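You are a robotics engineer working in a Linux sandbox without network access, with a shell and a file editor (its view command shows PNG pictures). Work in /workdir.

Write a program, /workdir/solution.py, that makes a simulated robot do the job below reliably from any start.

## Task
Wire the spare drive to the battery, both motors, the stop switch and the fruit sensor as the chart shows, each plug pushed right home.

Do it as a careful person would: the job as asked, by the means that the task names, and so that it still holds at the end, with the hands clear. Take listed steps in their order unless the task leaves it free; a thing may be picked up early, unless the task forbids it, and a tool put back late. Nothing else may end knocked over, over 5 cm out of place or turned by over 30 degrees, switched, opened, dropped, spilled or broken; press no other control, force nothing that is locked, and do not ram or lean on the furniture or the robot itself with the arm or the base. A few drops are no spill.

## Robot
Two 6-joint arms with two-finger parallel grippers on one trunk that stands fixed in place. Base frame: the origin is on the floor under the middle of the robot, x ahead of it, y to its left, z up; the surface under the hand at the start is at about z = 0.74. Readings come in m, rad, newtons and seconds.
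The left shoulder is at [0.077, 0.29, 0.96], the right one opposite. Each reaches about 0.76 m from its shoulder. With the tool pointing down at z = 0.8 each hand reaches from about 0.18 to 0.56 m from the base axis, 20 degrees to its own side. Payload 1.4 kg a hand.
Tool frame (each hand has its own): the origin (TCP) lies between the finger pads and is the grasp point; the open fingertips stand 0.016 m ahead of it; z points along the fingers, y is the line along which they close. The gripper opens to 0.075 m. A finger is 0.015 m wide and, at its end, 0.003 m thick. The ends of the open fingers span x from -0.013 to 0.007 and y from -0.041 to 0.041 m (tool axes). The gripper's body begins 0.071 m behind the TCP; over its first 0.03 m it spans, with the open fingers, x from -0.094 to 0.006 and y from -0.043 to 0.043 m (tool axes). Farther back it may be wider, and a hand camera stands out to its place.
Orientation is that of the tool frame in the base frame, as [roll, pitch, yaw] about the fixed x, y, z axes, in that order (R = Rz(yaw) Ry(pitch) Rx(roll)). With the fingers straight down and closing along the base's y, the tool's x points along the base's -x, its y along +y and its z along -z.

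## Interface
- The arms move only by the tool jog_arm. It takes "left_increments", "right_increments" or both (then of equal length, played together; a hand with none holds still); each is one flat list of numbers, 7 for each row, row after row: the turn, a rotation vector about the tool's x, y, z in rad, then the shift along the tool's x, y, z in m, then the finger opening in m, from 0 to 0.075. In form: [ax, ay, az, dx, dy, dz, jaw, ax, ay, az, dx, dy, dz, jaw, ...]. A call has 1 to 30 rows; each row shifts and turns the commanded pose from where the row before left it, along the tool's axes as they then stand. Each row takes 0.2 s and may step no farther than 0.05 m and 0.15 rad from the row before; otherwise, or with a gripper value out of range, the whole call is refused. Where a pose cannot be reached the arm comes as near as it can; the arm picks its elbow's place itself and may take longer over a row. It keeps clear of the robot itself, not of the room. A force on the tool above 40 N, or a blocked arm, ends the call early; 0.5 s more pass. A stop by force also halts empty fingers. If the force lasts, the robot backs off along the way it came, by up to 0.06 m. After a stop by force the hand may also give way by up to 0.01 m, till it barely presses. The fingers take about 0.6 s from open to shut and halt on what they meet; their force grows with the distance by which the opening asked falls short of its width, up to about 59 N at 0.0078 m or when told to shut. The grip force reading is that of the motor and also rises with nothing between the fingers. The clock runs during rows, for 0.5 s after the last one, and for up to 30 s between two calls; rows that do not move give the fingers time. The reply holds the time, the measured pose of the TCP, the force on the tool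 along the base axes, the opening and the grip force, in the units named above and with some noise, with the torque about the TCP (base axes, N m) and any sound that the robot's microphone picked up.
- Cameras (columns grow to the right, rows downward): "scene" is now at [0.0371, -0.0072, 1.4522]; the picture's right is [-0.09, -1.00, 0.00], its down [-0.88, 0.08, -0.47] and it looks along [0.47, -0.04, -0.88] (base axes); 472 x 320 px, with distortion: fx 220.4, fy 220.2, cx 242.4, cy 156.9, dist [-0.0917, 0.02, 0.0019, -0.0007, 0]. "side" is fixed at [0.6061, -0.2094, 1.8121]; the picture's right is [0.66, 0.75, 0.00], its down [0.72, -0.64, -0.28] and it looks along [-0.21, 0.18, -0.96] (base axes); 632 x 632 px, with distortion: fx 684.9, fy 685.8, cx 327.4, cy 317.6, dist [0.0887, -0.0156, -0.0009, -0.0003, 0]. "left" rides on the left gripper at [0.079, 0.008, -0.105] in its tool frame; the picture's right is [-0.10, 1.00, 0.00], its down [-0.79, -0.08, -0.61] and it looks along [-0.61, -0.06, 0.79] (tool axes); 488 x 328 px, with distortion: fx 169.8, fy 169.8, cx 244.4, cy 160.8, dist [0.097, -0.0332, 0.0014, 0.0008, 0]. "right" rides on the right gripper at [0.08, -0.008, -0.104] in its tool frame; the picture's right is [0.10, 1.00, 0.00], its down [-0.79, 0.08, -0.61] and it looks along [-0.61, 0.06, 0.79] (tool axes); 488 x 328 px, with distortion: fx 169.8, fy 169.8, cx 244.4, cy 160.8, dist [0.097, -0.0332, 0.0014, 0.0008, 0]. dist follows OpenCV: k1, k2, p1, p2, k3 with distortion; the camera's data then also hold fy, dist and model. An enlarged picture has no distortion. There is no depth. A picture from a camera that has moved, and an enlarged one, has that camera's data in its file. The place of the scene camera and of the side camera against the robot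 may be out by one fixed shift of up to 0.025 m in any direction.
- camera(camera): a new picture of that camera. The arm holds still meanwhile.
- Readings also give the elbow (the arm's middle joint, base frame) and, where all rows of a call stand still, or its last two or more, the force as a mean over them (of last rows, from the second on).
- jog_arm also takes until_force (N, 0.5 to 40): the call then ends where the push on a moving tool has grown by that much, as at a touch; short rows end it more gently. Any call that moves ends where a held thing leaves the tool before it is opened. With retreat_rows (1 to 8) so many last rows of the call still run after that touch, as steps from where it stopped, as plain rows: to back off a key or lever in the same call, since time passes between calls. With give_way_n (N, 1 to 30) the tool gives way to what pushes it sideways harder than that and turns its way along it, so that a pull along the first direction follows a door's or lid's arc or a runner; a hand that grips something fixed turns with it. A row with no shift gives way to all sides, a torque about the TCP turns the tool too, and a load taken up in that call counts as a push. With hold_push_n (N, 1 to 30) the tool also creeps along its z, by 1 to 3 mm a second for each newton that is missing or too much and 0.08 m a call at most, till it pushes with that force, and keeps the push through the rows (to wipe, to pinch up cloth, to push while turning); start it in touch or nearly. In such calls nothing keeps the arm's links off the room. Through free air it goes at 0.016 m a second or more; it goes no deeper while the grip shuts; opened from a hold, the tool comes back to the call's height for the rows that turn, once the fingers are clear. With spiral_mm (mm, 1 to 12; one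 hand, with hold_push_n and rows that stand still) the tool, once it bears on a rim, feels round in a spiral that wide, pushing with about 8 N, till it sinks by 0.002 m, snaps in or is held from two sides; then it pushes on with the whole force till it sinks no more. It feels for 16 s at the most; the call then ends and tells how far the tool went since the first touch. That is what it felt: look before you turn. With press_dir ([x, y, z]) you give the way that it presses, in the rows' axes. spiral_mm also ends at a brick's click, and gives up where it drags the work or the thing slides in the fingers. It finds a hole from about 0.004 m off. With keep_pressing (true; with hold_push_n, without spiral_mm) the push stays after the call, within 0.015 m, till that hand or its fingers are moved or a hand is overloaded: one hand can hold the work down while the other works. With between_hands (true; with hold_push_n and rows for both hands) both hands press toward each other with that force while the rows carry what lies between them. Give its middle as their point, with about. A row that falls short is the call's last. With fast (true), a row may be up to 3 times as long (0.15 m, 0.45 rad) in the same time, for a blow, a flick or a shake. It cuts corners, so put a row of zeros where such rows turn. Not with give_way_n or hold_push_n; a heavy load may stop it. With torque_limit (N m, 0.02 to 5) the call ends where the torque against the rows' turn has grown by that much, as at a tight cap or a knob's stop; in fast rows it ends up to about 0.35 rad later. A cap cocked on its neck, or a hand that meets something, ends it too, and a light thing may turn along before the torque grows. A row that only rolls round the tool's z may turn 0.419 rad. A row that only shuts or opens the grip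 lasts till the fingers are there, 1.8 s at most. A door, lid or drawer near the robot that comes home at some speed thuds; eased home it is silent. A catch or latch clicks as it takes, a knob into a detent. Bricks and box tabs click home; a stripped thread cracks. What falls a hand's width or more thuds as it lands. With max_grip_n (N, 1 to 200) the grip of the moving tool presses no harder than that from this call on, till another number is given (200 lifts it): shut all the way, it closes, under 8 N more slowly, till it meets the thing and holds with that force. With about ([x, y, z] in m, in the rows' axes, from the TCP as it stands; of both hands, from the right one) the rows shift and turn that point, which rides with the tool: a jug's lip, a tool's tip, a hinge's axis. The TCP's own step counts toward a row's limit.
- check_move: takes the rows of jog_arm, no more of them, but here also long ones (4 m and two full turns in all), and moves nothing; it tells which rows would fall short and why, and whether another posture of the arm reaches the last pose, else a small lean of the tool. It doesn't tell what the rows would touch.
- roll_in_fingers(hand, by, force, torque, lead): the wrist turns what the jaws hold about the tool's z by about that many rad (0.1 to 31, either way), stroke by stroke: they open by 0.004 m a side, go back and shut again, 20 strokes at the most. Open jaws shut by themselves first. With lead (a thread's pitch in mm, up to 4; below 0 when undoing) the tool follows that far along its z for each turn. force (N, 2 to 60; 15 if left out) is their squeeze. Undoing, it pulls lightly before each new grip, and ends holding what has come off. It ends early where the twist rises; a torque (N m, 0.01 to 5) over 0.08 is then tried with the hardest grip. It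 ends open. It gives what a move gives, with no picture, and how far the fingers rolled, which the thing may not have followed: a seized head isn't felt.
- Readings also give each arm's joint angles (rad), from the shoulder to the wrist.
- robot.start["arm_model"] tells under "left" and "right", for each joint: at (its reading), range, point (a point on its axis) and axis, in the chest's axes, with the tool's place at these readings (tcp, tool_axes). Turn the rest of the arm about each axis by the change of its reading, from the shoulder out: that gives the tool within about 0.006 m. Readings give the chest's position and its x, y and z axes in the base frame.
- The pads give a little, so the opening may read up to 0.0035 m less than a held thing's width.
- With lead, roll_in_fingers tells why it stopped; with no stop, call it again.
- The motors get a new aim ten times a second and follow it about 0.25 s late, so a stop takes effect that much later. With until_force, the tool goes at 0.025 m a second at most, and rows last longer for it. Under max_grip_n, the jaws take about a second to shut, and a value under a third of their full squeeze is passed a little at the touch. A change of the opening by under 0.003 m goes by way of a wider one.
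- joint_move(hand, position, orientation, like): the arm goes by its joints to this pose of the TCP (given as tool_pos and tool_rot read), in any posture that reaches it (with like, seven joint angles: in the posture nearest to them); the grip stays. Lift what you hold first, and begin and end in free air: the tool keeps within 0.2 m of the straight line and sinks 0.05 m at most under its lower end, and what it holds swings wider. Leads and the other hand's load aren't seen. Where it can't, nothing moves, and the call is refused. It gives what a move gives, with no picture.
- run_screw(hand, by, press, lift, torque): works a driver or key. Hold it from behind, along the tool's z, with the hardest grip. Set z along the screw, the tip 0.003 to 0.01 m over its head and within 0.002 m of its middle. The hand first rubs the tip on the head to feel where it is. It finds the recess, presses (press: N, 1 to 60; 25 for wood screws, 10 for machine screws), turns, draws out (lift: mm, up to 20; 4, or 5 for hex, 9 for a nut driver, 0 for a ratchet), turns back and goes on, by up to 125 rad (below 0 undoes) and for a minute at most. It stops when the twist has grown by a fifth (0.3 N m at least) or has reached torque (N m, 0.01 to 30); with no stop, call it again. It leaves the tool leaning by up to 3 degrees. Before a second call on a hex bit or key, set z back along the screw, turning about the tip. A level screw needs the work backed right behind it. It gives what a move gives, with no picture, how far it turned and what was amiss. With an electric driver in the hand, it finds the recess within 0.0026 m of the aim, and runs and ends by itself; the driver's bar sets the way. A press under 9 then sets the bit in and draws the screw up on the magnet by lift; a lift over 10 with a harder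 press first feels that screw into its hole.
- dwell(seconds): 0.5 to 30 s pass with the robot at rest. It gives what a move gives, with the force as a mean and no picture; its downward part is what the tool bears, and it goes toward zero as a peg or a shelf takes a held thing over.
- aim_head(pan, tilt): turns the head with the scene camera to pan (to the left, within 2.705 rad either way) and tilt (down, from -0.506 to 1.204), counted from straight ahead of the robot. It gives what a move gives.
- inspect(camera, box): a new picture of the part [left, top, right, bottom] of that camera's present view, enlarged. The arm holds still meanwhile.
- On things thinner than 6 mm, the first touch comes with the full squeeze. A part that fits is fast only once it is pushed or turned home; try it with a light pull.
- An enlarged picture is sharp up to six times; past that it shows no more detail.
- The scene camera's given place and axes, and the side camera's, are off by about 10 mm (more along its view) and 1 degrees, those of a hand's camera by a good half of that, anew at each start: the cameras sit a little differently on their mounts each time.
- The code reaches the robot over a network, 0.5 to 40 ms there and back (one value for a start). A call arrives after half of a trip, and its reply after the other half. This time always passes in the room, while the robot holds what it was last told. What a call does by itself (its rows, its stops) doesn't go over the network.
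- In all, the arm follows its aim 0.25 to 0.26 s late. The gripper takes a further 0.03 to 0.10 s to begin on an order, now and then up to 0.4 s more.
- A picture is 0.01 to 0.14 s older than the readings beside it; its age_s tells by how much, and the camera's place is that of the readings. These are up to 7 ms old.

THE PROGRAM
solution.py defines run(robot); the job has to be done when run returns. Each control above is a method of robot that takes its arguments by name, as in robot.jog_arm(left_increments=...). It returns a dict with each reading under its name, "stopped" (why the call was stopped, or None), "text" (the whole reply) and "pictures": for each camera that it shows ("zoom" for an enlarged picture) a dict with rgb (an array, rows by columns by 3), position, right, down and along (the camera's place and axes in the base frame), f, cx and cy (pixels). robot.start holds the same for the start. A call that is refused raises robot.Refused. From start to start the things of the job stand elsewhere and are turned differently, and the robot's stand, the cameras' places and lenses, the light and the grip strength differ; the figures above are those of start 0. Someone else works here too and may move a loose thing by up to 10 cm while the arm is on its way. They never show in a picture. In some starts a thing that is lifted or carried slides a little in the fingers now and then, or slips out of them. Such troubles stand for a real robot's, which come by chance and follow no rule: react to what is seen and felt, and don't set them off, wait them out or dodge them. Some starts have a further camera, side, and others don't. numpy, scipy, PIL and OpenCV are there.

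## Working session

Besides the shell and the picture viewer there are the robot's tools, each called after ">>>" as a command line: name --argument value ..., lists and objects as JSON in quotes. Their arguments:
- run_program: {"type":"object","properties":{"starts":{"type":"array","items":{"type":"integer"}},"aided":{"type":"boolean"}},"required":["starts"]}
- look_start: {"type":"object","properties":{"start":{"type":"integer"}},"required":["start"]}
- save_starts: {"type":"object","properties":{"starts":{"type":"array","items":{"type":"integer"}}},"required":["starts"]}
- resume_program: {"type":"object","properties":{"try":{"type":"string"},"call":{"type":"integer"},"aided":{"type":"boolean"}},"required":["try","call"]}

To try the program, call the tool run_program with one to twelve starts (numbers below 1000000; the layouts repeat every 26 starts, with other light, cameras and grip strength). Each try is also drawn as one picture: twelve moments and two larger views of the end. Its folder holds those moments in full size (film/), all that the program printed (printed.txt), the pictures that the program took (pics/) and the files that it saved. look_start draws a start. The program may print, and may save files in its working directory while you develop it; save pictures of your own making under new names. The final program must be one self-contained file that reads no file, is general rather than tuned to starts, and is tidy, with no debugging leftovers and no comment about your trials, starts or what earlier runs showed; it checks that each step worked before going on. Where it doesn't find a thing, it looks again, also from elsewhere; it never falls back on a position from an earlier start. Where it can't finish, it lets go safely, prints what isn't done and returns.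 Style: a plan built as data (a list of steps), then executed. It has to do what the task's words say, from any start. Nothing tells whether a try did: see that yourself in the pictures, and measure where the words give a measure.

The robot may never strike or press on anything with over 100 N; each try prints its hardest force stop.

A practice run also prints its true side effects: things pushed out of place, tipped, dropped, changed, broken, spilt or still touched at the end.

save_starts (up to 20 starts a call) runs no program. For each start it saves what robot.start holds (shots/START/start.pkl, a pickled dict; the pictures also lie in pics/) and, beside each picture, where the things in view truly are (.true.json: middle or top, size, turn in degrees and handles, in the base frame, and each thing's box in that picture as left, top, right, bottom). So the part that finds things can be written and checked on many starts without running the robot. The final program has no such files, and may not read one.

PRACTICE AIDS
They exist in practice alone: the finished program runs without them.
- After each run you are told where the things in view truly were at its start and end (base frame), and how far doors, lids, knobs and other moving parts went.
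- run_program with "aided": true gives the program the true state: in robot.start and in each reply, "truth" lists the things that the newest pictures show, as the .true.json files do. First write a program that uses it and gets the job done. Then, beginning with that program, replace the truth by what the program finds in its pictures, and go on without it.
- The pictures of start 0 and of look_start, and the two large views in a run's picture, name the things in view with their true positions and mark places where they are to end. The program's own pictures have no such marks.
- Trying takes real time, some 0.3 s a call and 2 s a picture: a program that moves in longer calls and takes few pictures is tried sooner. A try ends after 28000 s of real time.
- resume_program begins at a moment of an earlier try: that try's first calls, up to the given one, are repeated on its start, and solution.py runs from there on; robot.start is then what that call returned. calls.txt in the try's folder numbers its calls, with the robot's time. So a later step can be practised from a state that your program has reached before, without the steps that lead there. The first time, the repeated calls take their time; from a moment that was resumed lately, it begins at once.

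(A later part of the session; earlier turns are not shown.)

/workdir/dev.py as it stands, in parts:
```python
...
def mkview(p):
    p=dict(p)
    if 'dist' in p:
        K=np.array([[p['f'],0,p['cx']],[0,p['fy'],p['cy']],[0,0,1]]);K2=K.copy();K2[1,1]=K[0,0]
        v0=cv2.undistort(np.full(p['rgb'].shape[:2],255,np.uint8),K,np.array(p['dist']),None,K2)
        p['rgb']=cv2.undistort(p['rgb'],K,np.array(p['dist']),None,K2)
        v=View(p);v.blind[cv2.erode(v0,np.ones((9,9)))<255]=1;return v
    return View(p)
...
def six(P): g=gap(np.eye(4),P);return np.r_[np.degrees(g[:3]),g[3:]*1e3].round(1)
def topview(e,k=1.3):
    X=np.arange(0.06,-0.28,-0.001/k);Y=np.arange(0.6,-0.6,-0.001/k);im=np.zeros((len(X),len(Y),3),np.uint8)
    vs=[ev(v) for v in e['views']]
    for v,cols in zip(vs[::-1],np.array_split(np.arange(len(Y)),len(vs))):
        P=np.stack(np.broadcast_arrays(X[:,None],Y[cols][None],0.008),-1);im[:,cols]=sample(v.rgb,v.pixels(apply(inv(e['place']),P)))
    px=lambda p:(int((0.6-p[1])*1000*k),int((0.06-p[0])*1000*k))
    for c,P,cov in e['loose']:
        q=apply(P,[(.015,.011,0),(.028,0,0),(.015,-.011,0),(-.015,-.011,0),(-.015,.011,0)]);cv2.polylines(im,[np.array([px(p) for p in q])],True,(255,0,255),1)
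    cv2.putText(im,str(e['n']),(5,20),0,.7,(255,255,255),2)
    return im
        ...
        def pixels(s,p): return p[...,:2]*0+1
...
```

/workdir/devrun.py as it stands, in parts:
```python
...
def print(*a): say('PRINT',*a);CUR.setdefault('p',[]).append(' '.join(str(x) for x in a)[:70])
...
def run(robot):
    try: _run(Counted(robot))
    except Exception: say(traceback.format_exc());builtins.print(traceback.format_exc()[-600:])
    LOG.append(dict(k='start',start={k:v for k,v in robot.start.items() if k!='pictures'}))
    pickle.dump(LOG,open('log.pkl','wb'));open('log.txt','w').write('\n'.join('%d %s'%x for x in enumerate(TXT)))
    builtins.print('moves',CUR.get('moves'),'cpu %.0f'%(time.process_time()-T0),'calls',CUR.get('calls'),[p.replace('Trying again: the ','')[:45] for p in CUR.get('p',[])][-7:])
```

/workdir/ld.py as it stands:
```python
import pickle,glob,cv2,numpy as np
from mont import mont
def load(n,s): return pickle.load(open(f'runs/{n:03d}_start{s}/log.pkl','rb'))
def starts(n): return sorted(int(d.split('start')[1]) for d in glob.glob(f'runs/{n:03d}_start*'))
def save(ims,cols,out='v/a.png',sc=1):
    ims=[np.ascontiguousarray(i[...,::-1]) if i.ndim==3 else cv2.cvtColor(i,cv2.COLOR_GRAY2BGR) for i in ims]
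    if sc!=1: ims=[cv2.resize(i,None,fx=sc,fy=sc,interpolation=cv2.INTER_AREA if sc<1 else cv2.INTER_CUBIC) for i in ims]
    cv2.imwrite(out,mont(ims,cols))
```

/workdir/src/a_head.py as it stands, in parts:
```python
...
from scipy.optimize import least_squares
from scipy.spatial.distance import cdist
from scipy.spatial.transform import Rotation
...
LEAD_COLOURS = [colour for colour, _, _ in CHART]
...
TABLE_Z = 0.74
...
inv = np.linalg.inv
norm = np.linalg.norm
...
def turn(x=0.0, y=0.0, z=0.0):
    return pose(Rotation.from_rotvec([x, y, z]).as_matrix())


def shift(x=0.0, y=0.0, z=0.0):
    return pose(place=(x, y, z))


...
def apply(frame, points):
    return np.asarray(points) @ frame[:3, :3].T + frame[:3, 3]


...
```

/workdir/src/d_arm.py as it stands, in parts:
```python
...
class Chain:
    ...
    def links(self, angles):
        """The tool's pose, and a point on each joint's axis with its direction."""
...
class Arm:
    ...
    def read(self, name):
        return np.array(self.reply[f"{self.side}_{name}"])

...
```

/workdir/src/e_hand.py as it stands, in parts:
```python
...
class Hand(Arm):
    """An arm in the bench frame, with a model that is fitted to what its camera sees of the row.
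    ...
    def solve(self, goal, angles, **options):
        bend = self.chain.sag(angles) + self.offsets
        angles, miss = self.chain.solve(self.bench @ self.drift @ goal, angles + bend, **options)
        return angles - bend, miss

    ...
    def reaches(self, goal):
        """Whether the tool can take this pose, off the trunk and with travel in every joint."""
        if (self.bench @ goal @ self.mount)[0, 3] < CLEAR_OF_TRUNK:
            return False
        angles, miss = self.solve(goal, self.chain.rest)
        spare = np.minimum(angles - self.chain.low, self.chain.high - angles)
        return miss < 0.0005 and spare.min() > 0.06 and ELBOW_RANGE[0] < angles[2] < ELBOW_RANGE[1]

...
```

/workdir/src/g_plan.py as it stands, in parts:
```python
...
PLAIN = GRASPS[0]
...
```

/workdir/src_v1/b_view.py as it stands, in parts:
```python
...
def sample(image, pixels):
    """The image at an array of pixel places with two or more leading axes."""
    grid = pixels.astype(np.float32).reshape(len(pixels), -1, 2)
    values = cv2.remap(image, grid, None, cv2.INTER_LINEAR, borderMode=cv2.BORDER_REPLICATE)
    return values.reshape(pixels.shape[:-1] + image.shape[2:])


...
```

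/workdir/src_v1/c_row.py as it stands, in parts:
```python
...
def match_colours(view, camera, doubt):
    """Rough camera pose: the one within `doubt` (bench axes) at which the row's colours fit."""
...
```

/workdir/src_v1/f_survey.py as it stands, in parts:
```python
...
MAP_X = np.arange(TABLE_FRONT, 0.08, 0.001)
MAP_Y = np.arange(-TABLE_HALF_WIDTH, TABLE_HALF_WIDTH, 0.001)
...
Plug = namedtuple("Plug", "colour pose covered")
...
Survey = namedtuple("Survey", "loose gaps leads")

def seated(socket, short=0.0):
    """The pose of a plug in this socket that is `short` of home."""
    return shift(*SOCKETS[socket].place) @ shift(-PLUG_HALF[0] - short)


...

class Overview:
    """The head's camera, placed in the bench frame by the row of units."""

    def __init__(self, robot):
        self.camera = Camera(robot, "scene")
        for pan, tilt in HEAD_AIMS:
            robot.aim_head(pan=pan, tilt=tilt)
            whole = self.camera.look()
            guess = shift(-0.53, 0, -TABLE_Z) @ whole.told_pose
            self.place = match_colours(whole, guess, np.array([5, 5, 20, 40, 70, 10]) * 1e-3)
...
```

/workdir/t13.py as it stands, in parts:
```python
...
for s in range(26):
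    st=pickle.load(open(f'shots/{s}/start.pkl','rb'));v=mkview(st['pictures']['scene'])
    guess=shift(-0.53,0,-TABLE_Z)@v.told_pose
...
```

View /workdir/v/a.png

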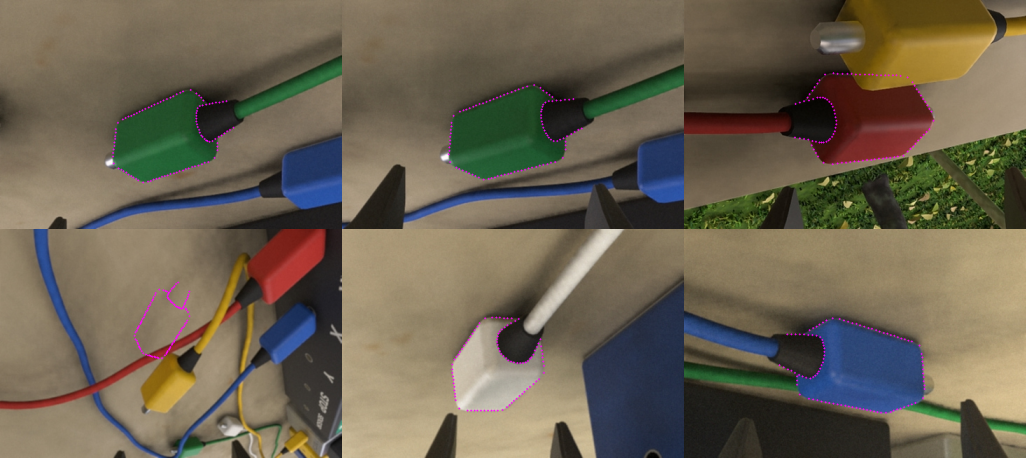

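```bash
cd /workdir && cat > sv.py <<'EOF'
from dev import *
import sys
# usage: sv.py RUN S:a-b S:a-b ...   (survey indices)
ims=[]
for arg in sys.argv[2:]:
    s,_,r=arg.partition(':');L=load(int(sys.argv[1]),int(s));S=[e for e in L if e['k']=='survey']
    txt=open('runs/%03d_start%s/log.txt'%(int(sys.argv[1]),s)).read().split('\n')
    idx=range(len(S)) if not r else [i for p in r.split(',') for i in range(int(p.split('-')[0]),min(len(S),int(p.split('-')[-1])+1))]
    for i in idx:
        e=S[i];im=topview(e,1.0,False);im=cv2.resize(im,None,fx=.43,fy=.43,interpolation=cv2.INTER_AREA)
        nxt=txt[e['n']].split() if e['n']<len(txt) else []
        end=S[i+1]['n'] if i+1<len(S) else len(txt)
        bad=any('PRINT' in l for l in txt[e['n']:end])
        t='%s:%d n%d %s %s'%(s,i,e['n'],' '.join(nxt[4:7]) if 'MOVE' in nxt else '','FAIL' if bad else '')
        cv2.putText(im,t,(3,142),0,.42,(0,0,0),3);cv2.putText(im,t,(3,142),0,.42,(255,255,255),1);ims.append(im)
save(ims,3)
EOF
sed -i 's/def topview(e,k=1.3):/def topview(e,k=1.3,label=True):/;s/    cv2.putText(im,str(e\[.n.\])/    if label: cv2.putText(im,str(e["n"])/' dev.py && python sv.py 21 1:0-17 6:0-14
```

```text
(no output)
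```

View /workdir/v/a.png

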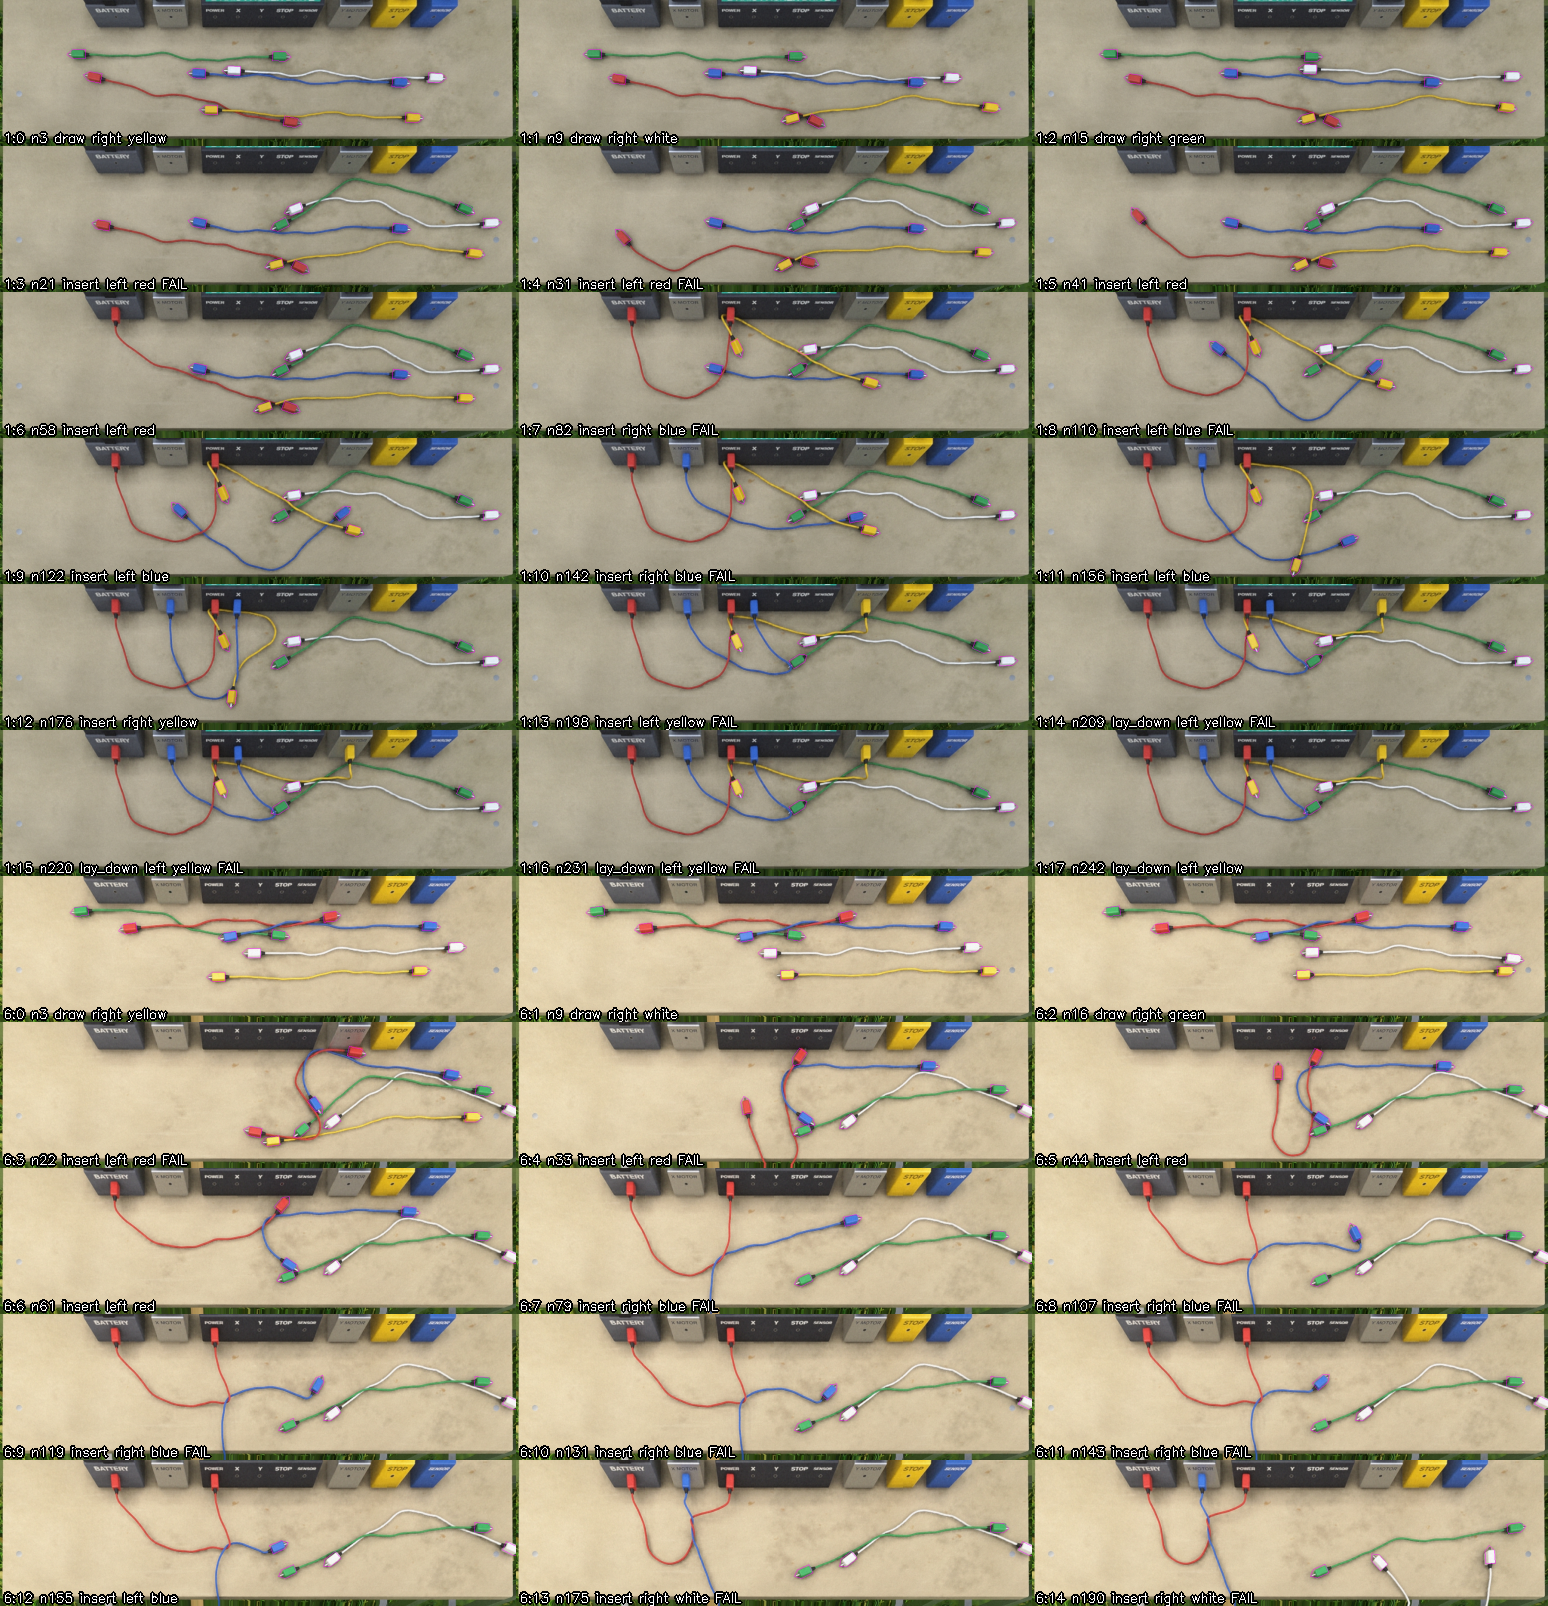

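```bash
cd /workdir && cat > t22.py <<'EOF'
from dev import *
ims=[]
for s in range(26):
    st=pickle.load(open(f'shots/{s}/start.pkl','rb'));v=mkview(st['pictures']['scene'])
    guess=shift(-0.53,0,-TABLE_Z)@v.told_pose
    P=match_colours(v,guess,np.array([5,5,20,40,70,10])*1e-3)
    k=.43;X=np.arange(0.02,-0.27,-0.001/k);Y=np.arange(0.6,-0.6,-0.001/k)
    G=np.stack(np.broadcast_arrays(X[:,None],Y[None],0.005),-1)
    im=sample(v.rgb,v.pixels(apply(inv(P),G))).astype(np.uint8)
    cv2.putText(im,str(s),(3,20),0,.6,(255,255,255),2);ims.append(im)
save(ims,3)
EOF
python t22.py
```

```text
(no output)
```

View /workdir/v/a.png

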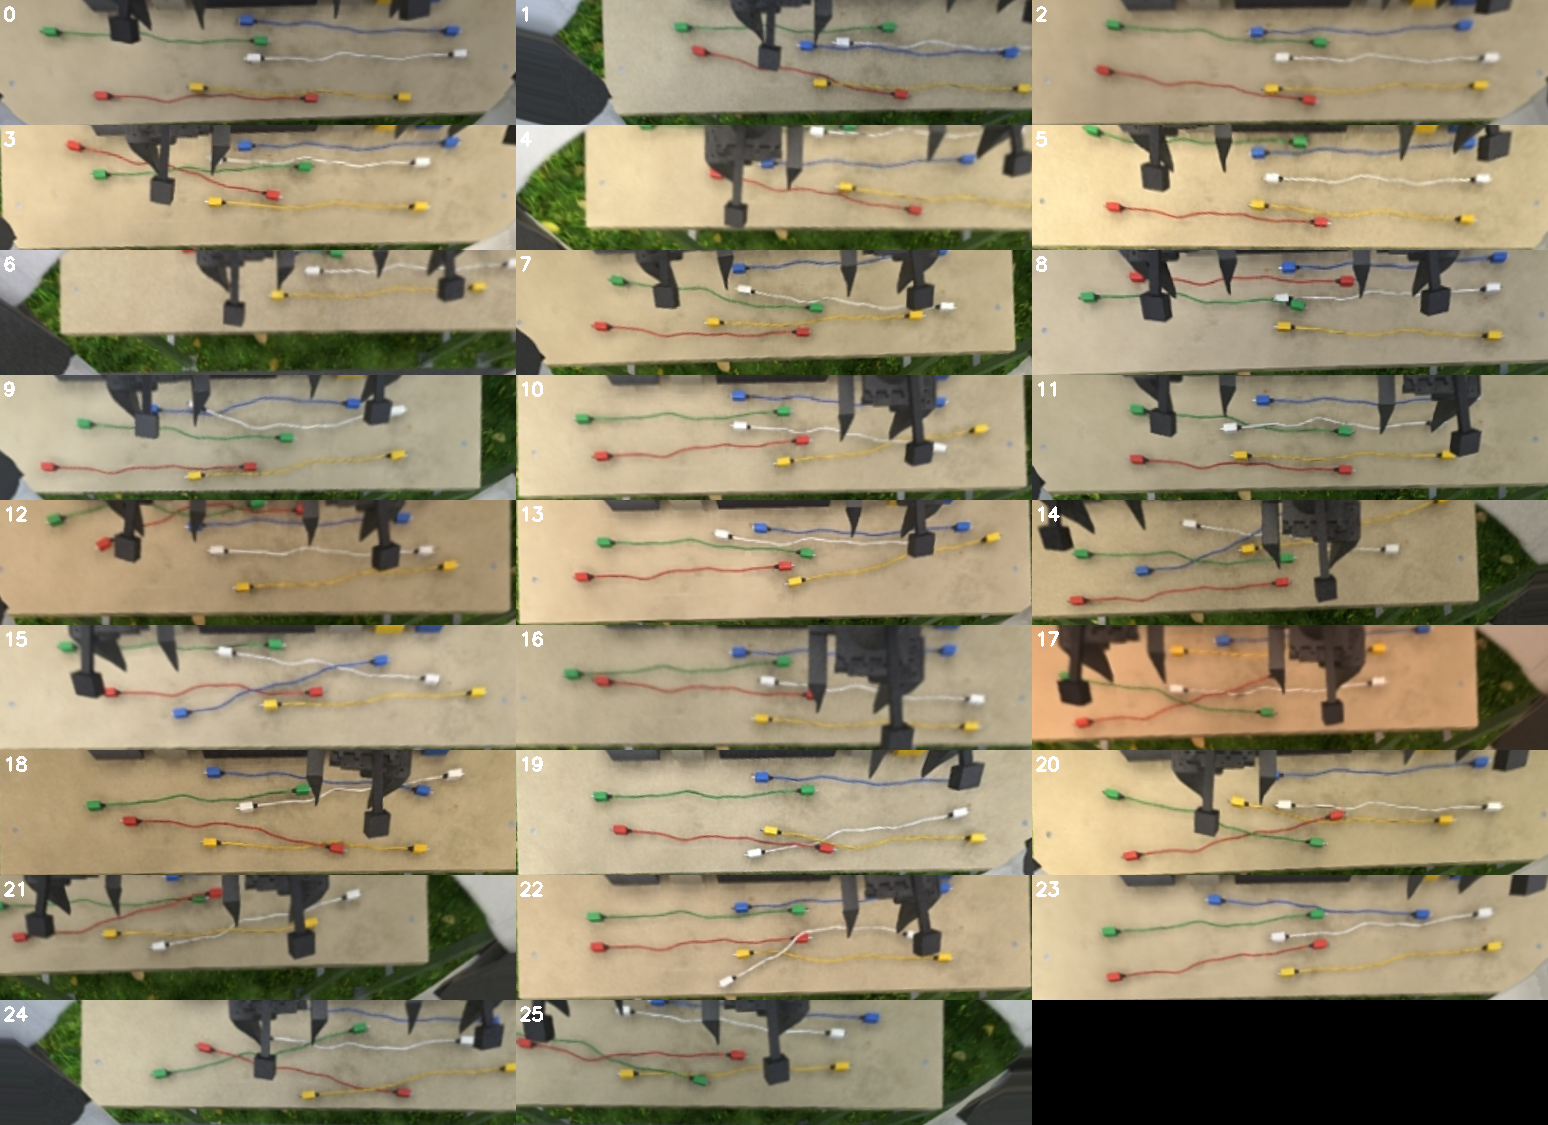

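```bash
cd /workdir && cat > t23.py <<'EOF'
from dev import *
st=pickle.load(open('shots/0/start.pkl','rb'))
class RB: start=st
h=Hand(RB,'left');print(h.chain.low,h.chain.high)
import dev;dev.CLEAR_OF_TRUNK=0
for bx in (0.48,0.57):
  h.bench=shift(bx,0,TABLE_Z)
  for z,pit in ((0.25,0),(0.25,30),(0.35,30),(0.5,30),(0.5,50),(0.5,70)):
    out=[]
    for y in (0.6,0.45,0.3,0.15,0.0,-0.15,-0.3):
        ok=[a for a in range(-180,180,10) if h.reaches(shift(-.13,y,z)@turn(z=np.radians(a))@turn(y=-np.radians(pit))@PLAIN.tool)]
        out.append('%.2f:%s'%(y,(min(ok),max(ok),len(ok)) if ok else '-'))
    print(bx,z,pit,' '.join(out))
T=shift(-.13,0.3,.5)@turn(y=-np.radians(50))@PLAIN.tool
q,m=h.solve(T,h.chain.rest);print(q,h.chain.links(q)[1])
EOF
python t23.py
```

```text
[-2.5831 -1.5359  0.0349 -1.5359  0.0349 -2.0595] [3.0194 2.0595 3.0543 1.5359 3.1067 2.0595]
0.48 0.25 0 0.60:(-30, 120, 16) 0.45:(-50, 100, 16) 0.30:(-80, 80, 17) 0.15:(-100, 50, 16) 0.00:(-120, 30, 16) -0.15:(-90, -20, 8) -0.30:-
0.48 0.25 30 0.60:(-20, 110, 14) 0.45:(-40, 90, 14) 0.30:(-60, 60, 13) 0.15:(-90, 40, 14) 0.00:(-110, 20, 14) -0.15:(-120, 0, 13) -0.30:(-100, -30, 8)
0.48 0.35 30 0.60:(-10, 110, 13) 0.45:(-30, 80, 12) 0.30:(-50, 50, 11) 0.15:(-80, 30, 12) 0.00:(-110, 10, 13) -0.15:(-110, -10, 11) -0.30:(-60, -60, 1)
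0.48 0.5 30 0.60:(10, 80, 8) 0.45:(-10, 70, 9) 0.30:(-40, 40, 9) 0.15:(-70, 10, 9) 0.00:(-80, -10, 8) -0.15:- -0.30:-
0.48 0.5 50 0.60:(-10, 100, 12) 0.45:(-20, 70, 10) 0.30:(-40, 40, 9) 0.15:(-70, 20, 10) 0.00:(-100, 10, 12) -0.15:(-110, 0, 12) -0.30:-
0.48 0.5 70 0.60:(0, 90, 10) 0.45:(-10, 70, 9) 0.30:(-30, 30, 7) 0.15:(-70, 10, 9) 0.00:(-90, 0, 10) -0.15:(-110, 0, 12) -0.30:(-100, -30, 8)
0.57 0.25 0 0.60:(-20, 100, 13) 0.45:(-50, 90, 15) 0.30:(-70, 70, 15) 0.15:(-90, 50, 15) 0.00:(-100, 20, 13) -0.15:- -0.30:-
0.57 0.25 30 0.60:(-30, 110, 15) 0.45:(-50, 90, 15) 0.30:(-70, 70, 15) 0.15:(-90, 50, 15) 0.00:(-110, 30, 15) -0.15:(-100, 0, 11) -0.30:(-60, -50, 2)
0.57 0.35 30 0.60:(-20, 100, 13) 0.45:(-40, 80, 13) 0.30:(-60, 60, 13) 0.15:(-80, 40, 13) 0.00:(-100, 20, 13) -0.15:(-90, -10, 9) -0.30:-
0.57 0.5 30 0.60:(20, 60, 5) 0.45:(-20, 60, 9) 0.30:(-40, 40, 9) 0.15:(-60, 20, 9) 0.00:(-60, -10, 6) -0.15:- -0.30:-
0.57 0.5 50 0.60:(-20, 100, 13) 0.45:(-30, 70, 11) 0.30:(-50, 50, 11) 0.15:(-70, 30, 11) 0.00:(-100, 20, 13) -0.15:(-90, -10, 9) -0.30:-
0.57 0.5 70 0.60:(-10, 90, 11) 0.45:(-20, 70, 10) 0.30:(-40, 40, 9) 0.15:(-70, 20, 10) 0.00:(-90, 10, 11) -0.15:(-100, 0, 11) -0.30:(-60, -50, 2)
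[-0.0003 -0.5218  1.9301  0.1512  1.5705  0.0001] [[ 0.0601  0.2999  0.919 ]
 [ 0.0801  0.2999  0.9599]
 [-0.0515  0.2998  1.1888]
 [ 0.1806  0.2999  1.2875]
 [ 0.2541  0.3     1.3279]
 [ 0.2899  0.2999  1.2888]]
```

```bash
cd /workdir && grep -h -B1 -A2 "gripped 0.0\(2\|19\|16\)" runs/021_start*/log.txt | grep -v "^--\|weak" | cut -c1-90 | sed 's/  */ /g' | head -30; cat runs/021_start*/log.txt | python -c "
import sys,re,collections
c=collections.Counter();k=0
for l in sys.stdin:
    if 'pin creep' in l: k=0
    elif 'push' in l and '14' not in l.split(']')[-1] and l.split(']')[-1].strip()=='' : k+=1
    elif 'NO ENTRY' in l: c['no%d'%k]+=1
    elif l.strip().endswith('] 14'): c['ok%d'%k]+=1
    elif l.strip().endswith('] 18'): c['18']+=1
    elif l.strip().endswith('] 23'): c['23']+=1
print(c)"; grep -h -B9 "NO ENTRY" runs/021_start7/log.txt | head -32 | sed 's/  */ /g' | cut -c1-200
```

```text
261 plug [ -27.2 -14.9 55.4 -184.1 93. 13.4] tool z 43.7
262 gripped 0.0202 [-189.3 84.7 27. ]
264 pin held [ 21.3 1. -16.9 0.7 6.9 -0.1]
279 plug [ -20.5 54.8 -82.9 -171.9 32.3 17.8] tool z 46.9
280 gripped 0.0208 [-171. 37. 33.2]
281 pin held [-29.1 -0.7 24.5 1.3 -8.2 1.3]
282 pin face [-23.4 1.3 -2.9] -> [-23.4 2.5 -4. ] 3
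74 plug [ 0.9 -2.2 -94.6 -179.8 -63.3 11.4] tool z 42.0
75 gripped 0.016 [-176.7 -56.1 25. ]
76 pin held [ 0.5 -1. 0. 0.8 0. -0.9]
77 TEXT stopped in row 4 (left hand): the force on the tool passed its limit at 40 N (t
359 plug [ 25.6 18.6 73.5 -103.7 -29. 11.2] tool z 41.9
360 gripped 0.0199 [-105.6 -37.7 24.6]
362 pin held [-21.7 0.3 17.6 2.3 -6.1 0. ]
410 plug [ 31.4 23.9 74.2 -121.2 -47.1 11.8] tool z 39.9
411 gripped 0.0206 [-122.9 -56. 24. ]
413 pin held [-25.3 1.3 21.7 1.1 -7.3 -0.3]
428 plug [ 40.9 18.1 46.1 -108.8 -78.4 12. ] tool z 39.8
429 gripped 0.0211 [-115. -84. 26.1]
431 pin held [-33.5 -0.1 28.1 3.6 -9.1 2.4]
454 plug [ -30.7 1.7 -7.3 -121.5 122.7 12.4] tool z 42.5
455 gripped 0.0198 [-130.1 124.5 25.3]
456 pin held [ 19. -4. -19.8 4.3 7.6 -3.8]
457 pin face [-25.7 -0.5 0.8] -> [-28.9 0.1 0.2] 1
Counter({'ok1': 48, 'no5': 30, 'ok2': 14, '18': 2, '23': 2, 'no1': 2, 'ok5': 1})
171 pin [3.9 0.7 0.9] -> [3.2 1.1 0.4] F [-7.6 4. 2.2] 3
172 push [ 5. -2.3 -0.7] 
173 pin [4.3 0.9 0.4] -> [3.7 1.2 0.3] F [-9.5 4.3 2.8] 3
174 push [ 7. -3.3 -1. ] 
175 pin [5.3 1.3 0.9] -> [4.9 1.2 0.3] F [-9.2 5.5 1.6] 3
176 push [ 8. -3.7 -1.1] 
177 pin [6. 0.8 0.8] -> [5.7 1.1 0.3] F [-13.8 8.5 4.1] 3
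178 push [ 8. -3.6 -1.1] 
179 pin [5.9 1.1 0.3] -> [5.8 1.1 0.4] F [-14.4 7.7 2.8] 3
180 NO ENTRY
--
200 pin [4.2 1.8 0.1] -> [3.5 1.7 0.3] F [-6.3 2.2 0.2] 3
201 push [ 5. -2.9 -0.6] 
202 pin [4.6 0.2 1. ] -> [4. 1.7 0.3] F [-10.9 5.4 2.7] 3
203 push [ 7. -4.1 -0.8] 
204 pin [5.8 1.7 0.8] -> [5. 1.7 0.3] F [-10.1 6.4 1.9] 3
205 push [ 8. -4.7 -0.7] 
206 pin [5.7 1.4 0.4] -> [5.8 1.6 0.3] F [-14.3 8.4 2.9] 3
207 push [ 8. -4.7 -0.8] 
208 pin [6.5 2. 0.4] -> [6. 1.6 0.3] F [-11.8 7.1 3.5] 3
209 NO ENTRY
--
216 pin [3.8 2.3 0.4] -> [3.2 1.7 0.2] F [-6.9 2.1 1.3] 3
217 push [ 5. -3. -0.4] 
218 pin [5.6 1.2 0.8] -> [4.1 1.6 0.3] F [-10.4 5.8 3.1] 3
219 push [ 7. -4.1 -0.8] 
220 pin [5.6 1.1 1. ] -> [5.4 1.6 0.3] F [-11.8 6.8 2.9] 3
221 push [ 8. -4.7 -0.9] 
222 pin [6. 0.4 0.2] -> [6.2 1.6 0.3] F [-14.2 9.2 3.9] 3
223 push [ 8. -4.7 -0.9] 
224 pin [7.1 2.5 0.1] -> [6.5 1.6 0.3] F [-15.3 9.2 3.7] 3
225 NO ENTRY
```

```bash
cd /workdir && python - <<'EOF'
s=open('src/f_survey.py').read()
s=s.replace('''class Overview:
''','''def trace(leads, colour, first, last):
    """A cable's course between two places, as the cheapest way over the maps of the leads."""
    shares = np.array([cv2.blur(leads[name], (2, 2))[::2, ::2] for name in LEAD_COLOURS])
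    own = shares[LEAD_COLOURS.index(colour)]
    costs = 1 + 2 * (1 - own) + 15 * np.maximum(1 - shares.sum(axis=0), 0)
    cells = np.arange(own.size).reshape(own.shape)
    sources = np.tile(cells[:-1, 1:-1].ravel(), 4)
    steps = np.repeat([(0, 1), (1, -1), (1, 0), (1, 1)], len(sources) // 4, axis=0)
    targets = sources + steps @ [own.shape[1], 1]
    weights = (costs.flat[sources] + costs.flat[targets]) * norm(steps, axis=1)
    places = np.array(list(product(MAP_X[::2], MAP_Y[::2])))
    start, end = [np.argmin(norm(places[sources] - place[:2], axis=1)) for place in (first, last)]
    graph = coo_matrix((weights, (sources, targets)), shape=(own.size, own.size))
    before = dijkstra(graph, directed=False, indices=sources[end], return_predecessors=True)[1]
    path = [sources[start]]
    while before[path[-1]] >= 0:
        path.append(before[path[-1]])
    along = shares.reshape(len(shares), -1)[:, path]
    hidden = (own.flat[path] < 0.15) & (along.max(axis=0) > 0.6)
    return Course(places[path], np.where(hidden, np.array(LEAD_COLOURS)[along.argmax(axis=0)], ""))


class Overview:
''')
s=s.replace('''

def seated(''','''# The points of a cable from above, and at each the colour of the lead that lies over it, if any.
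Course = namedtuple("Course", "points under")


def seated(''')
open('src/f_survey.py','w').write(s)
s=open('src/a_head.py').read()
s=s.replace('from scipy.spatial.distance','from scipy.sparse import coo_matrix\nfrom scipy.sparse.csgraph import dijkstra\nfrom scipy.spatial.distance')
open('src/a_head.py','w').write(s)
EOF
cat >> dev.py <<'EOF'
def getleads(e): return {k:(cv2.imdecode(v,0)/255).astype(np.float32) for k,v in e['leads'].items()}
def mksurvey(e): return Survey([Plug(*p) for p in e['loose']],e['gaps'],getleads(e))
EOF
cat > t24.py <<'EOF'
from dev import *
import collections
ims=[]
COL=dict(red=(255,0,0),blue=(0,0,255),yellow=(255,255,0),white=(255,255,255),green=(0,255,0))
for s,i in ((1,0),(1,5),(3,0),(6,0),(6,3),(7,0),(4,0),(2,2)):
    e=[e for e in load(21,s) if e['k']=='survey'][i];S=mksurvey(e);k=1.3;im=topview(e,k,False);out=[]
    for c in LEAD_COLOURS:
        P=[p for p in S.loose if p.colour==c]
        if len(P)<2: continue
        t=time.time();co=trace(S.leads,c,*[apply(p.pose,[-.027,0,0]) for p in P]);t=time.time()-t
        for p,u in zip(co.points,co.under):
            q=(int((0.6-p[1])*1000*k),int((0.06-p[0])*1000*k))
            if u: cv2.circle(im,q,4,COL[c],1)
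        out.append('%s(%d):%s'%(c[0],len(co.points),{str(a)[0]:b for a,b in collections.Counter(co.under).items() if a}))
    print(s,i,*out,'%.2f'%t);ims.append(im[90:400,200:1450])
save(ims,2,sc=.63)
EOF
python t24.py
```

```text
1 0 r(201):{'y': 9} b(206):{} y(208):{} w(208):{'b': 8} g(208):{} 0.08
1 5 r(196):{'y': 3} b(207):{} y(206):{} w(202):{'g': 4} g(191):{} 0.09
3 0 r(203):{'g': 3} b(209):{} y(208):{} w(228):{'b': 23} g(209):{} 0.09
6 0 r(206):{'b': 7} b(210):{'w': 4, 'r': 11} y(208):{} w(207):{} g(207):{'b': 25, 'w': 1, 'r': 13} 0.09
6 3 r(195):{'b': 14, 'w': 3} b(202):{'w': 4, 'r': 11} y(205):{'r': 4} w(187):{'g': 73} g(186):{'r': 1} 0.08
7 0 r(209):{} b(208):{} y(207):{} w(206):{} g(205):{} 0.09
4 0 r(206):{} b(208):{'w': 1} y(207):{} w(207):{} g(210):{'w': 16} 0.10
2 2 r(206):{} b(208):{'w': 2} y(235):{'w': 2} w(208):{} g(207):{} 0.09
```

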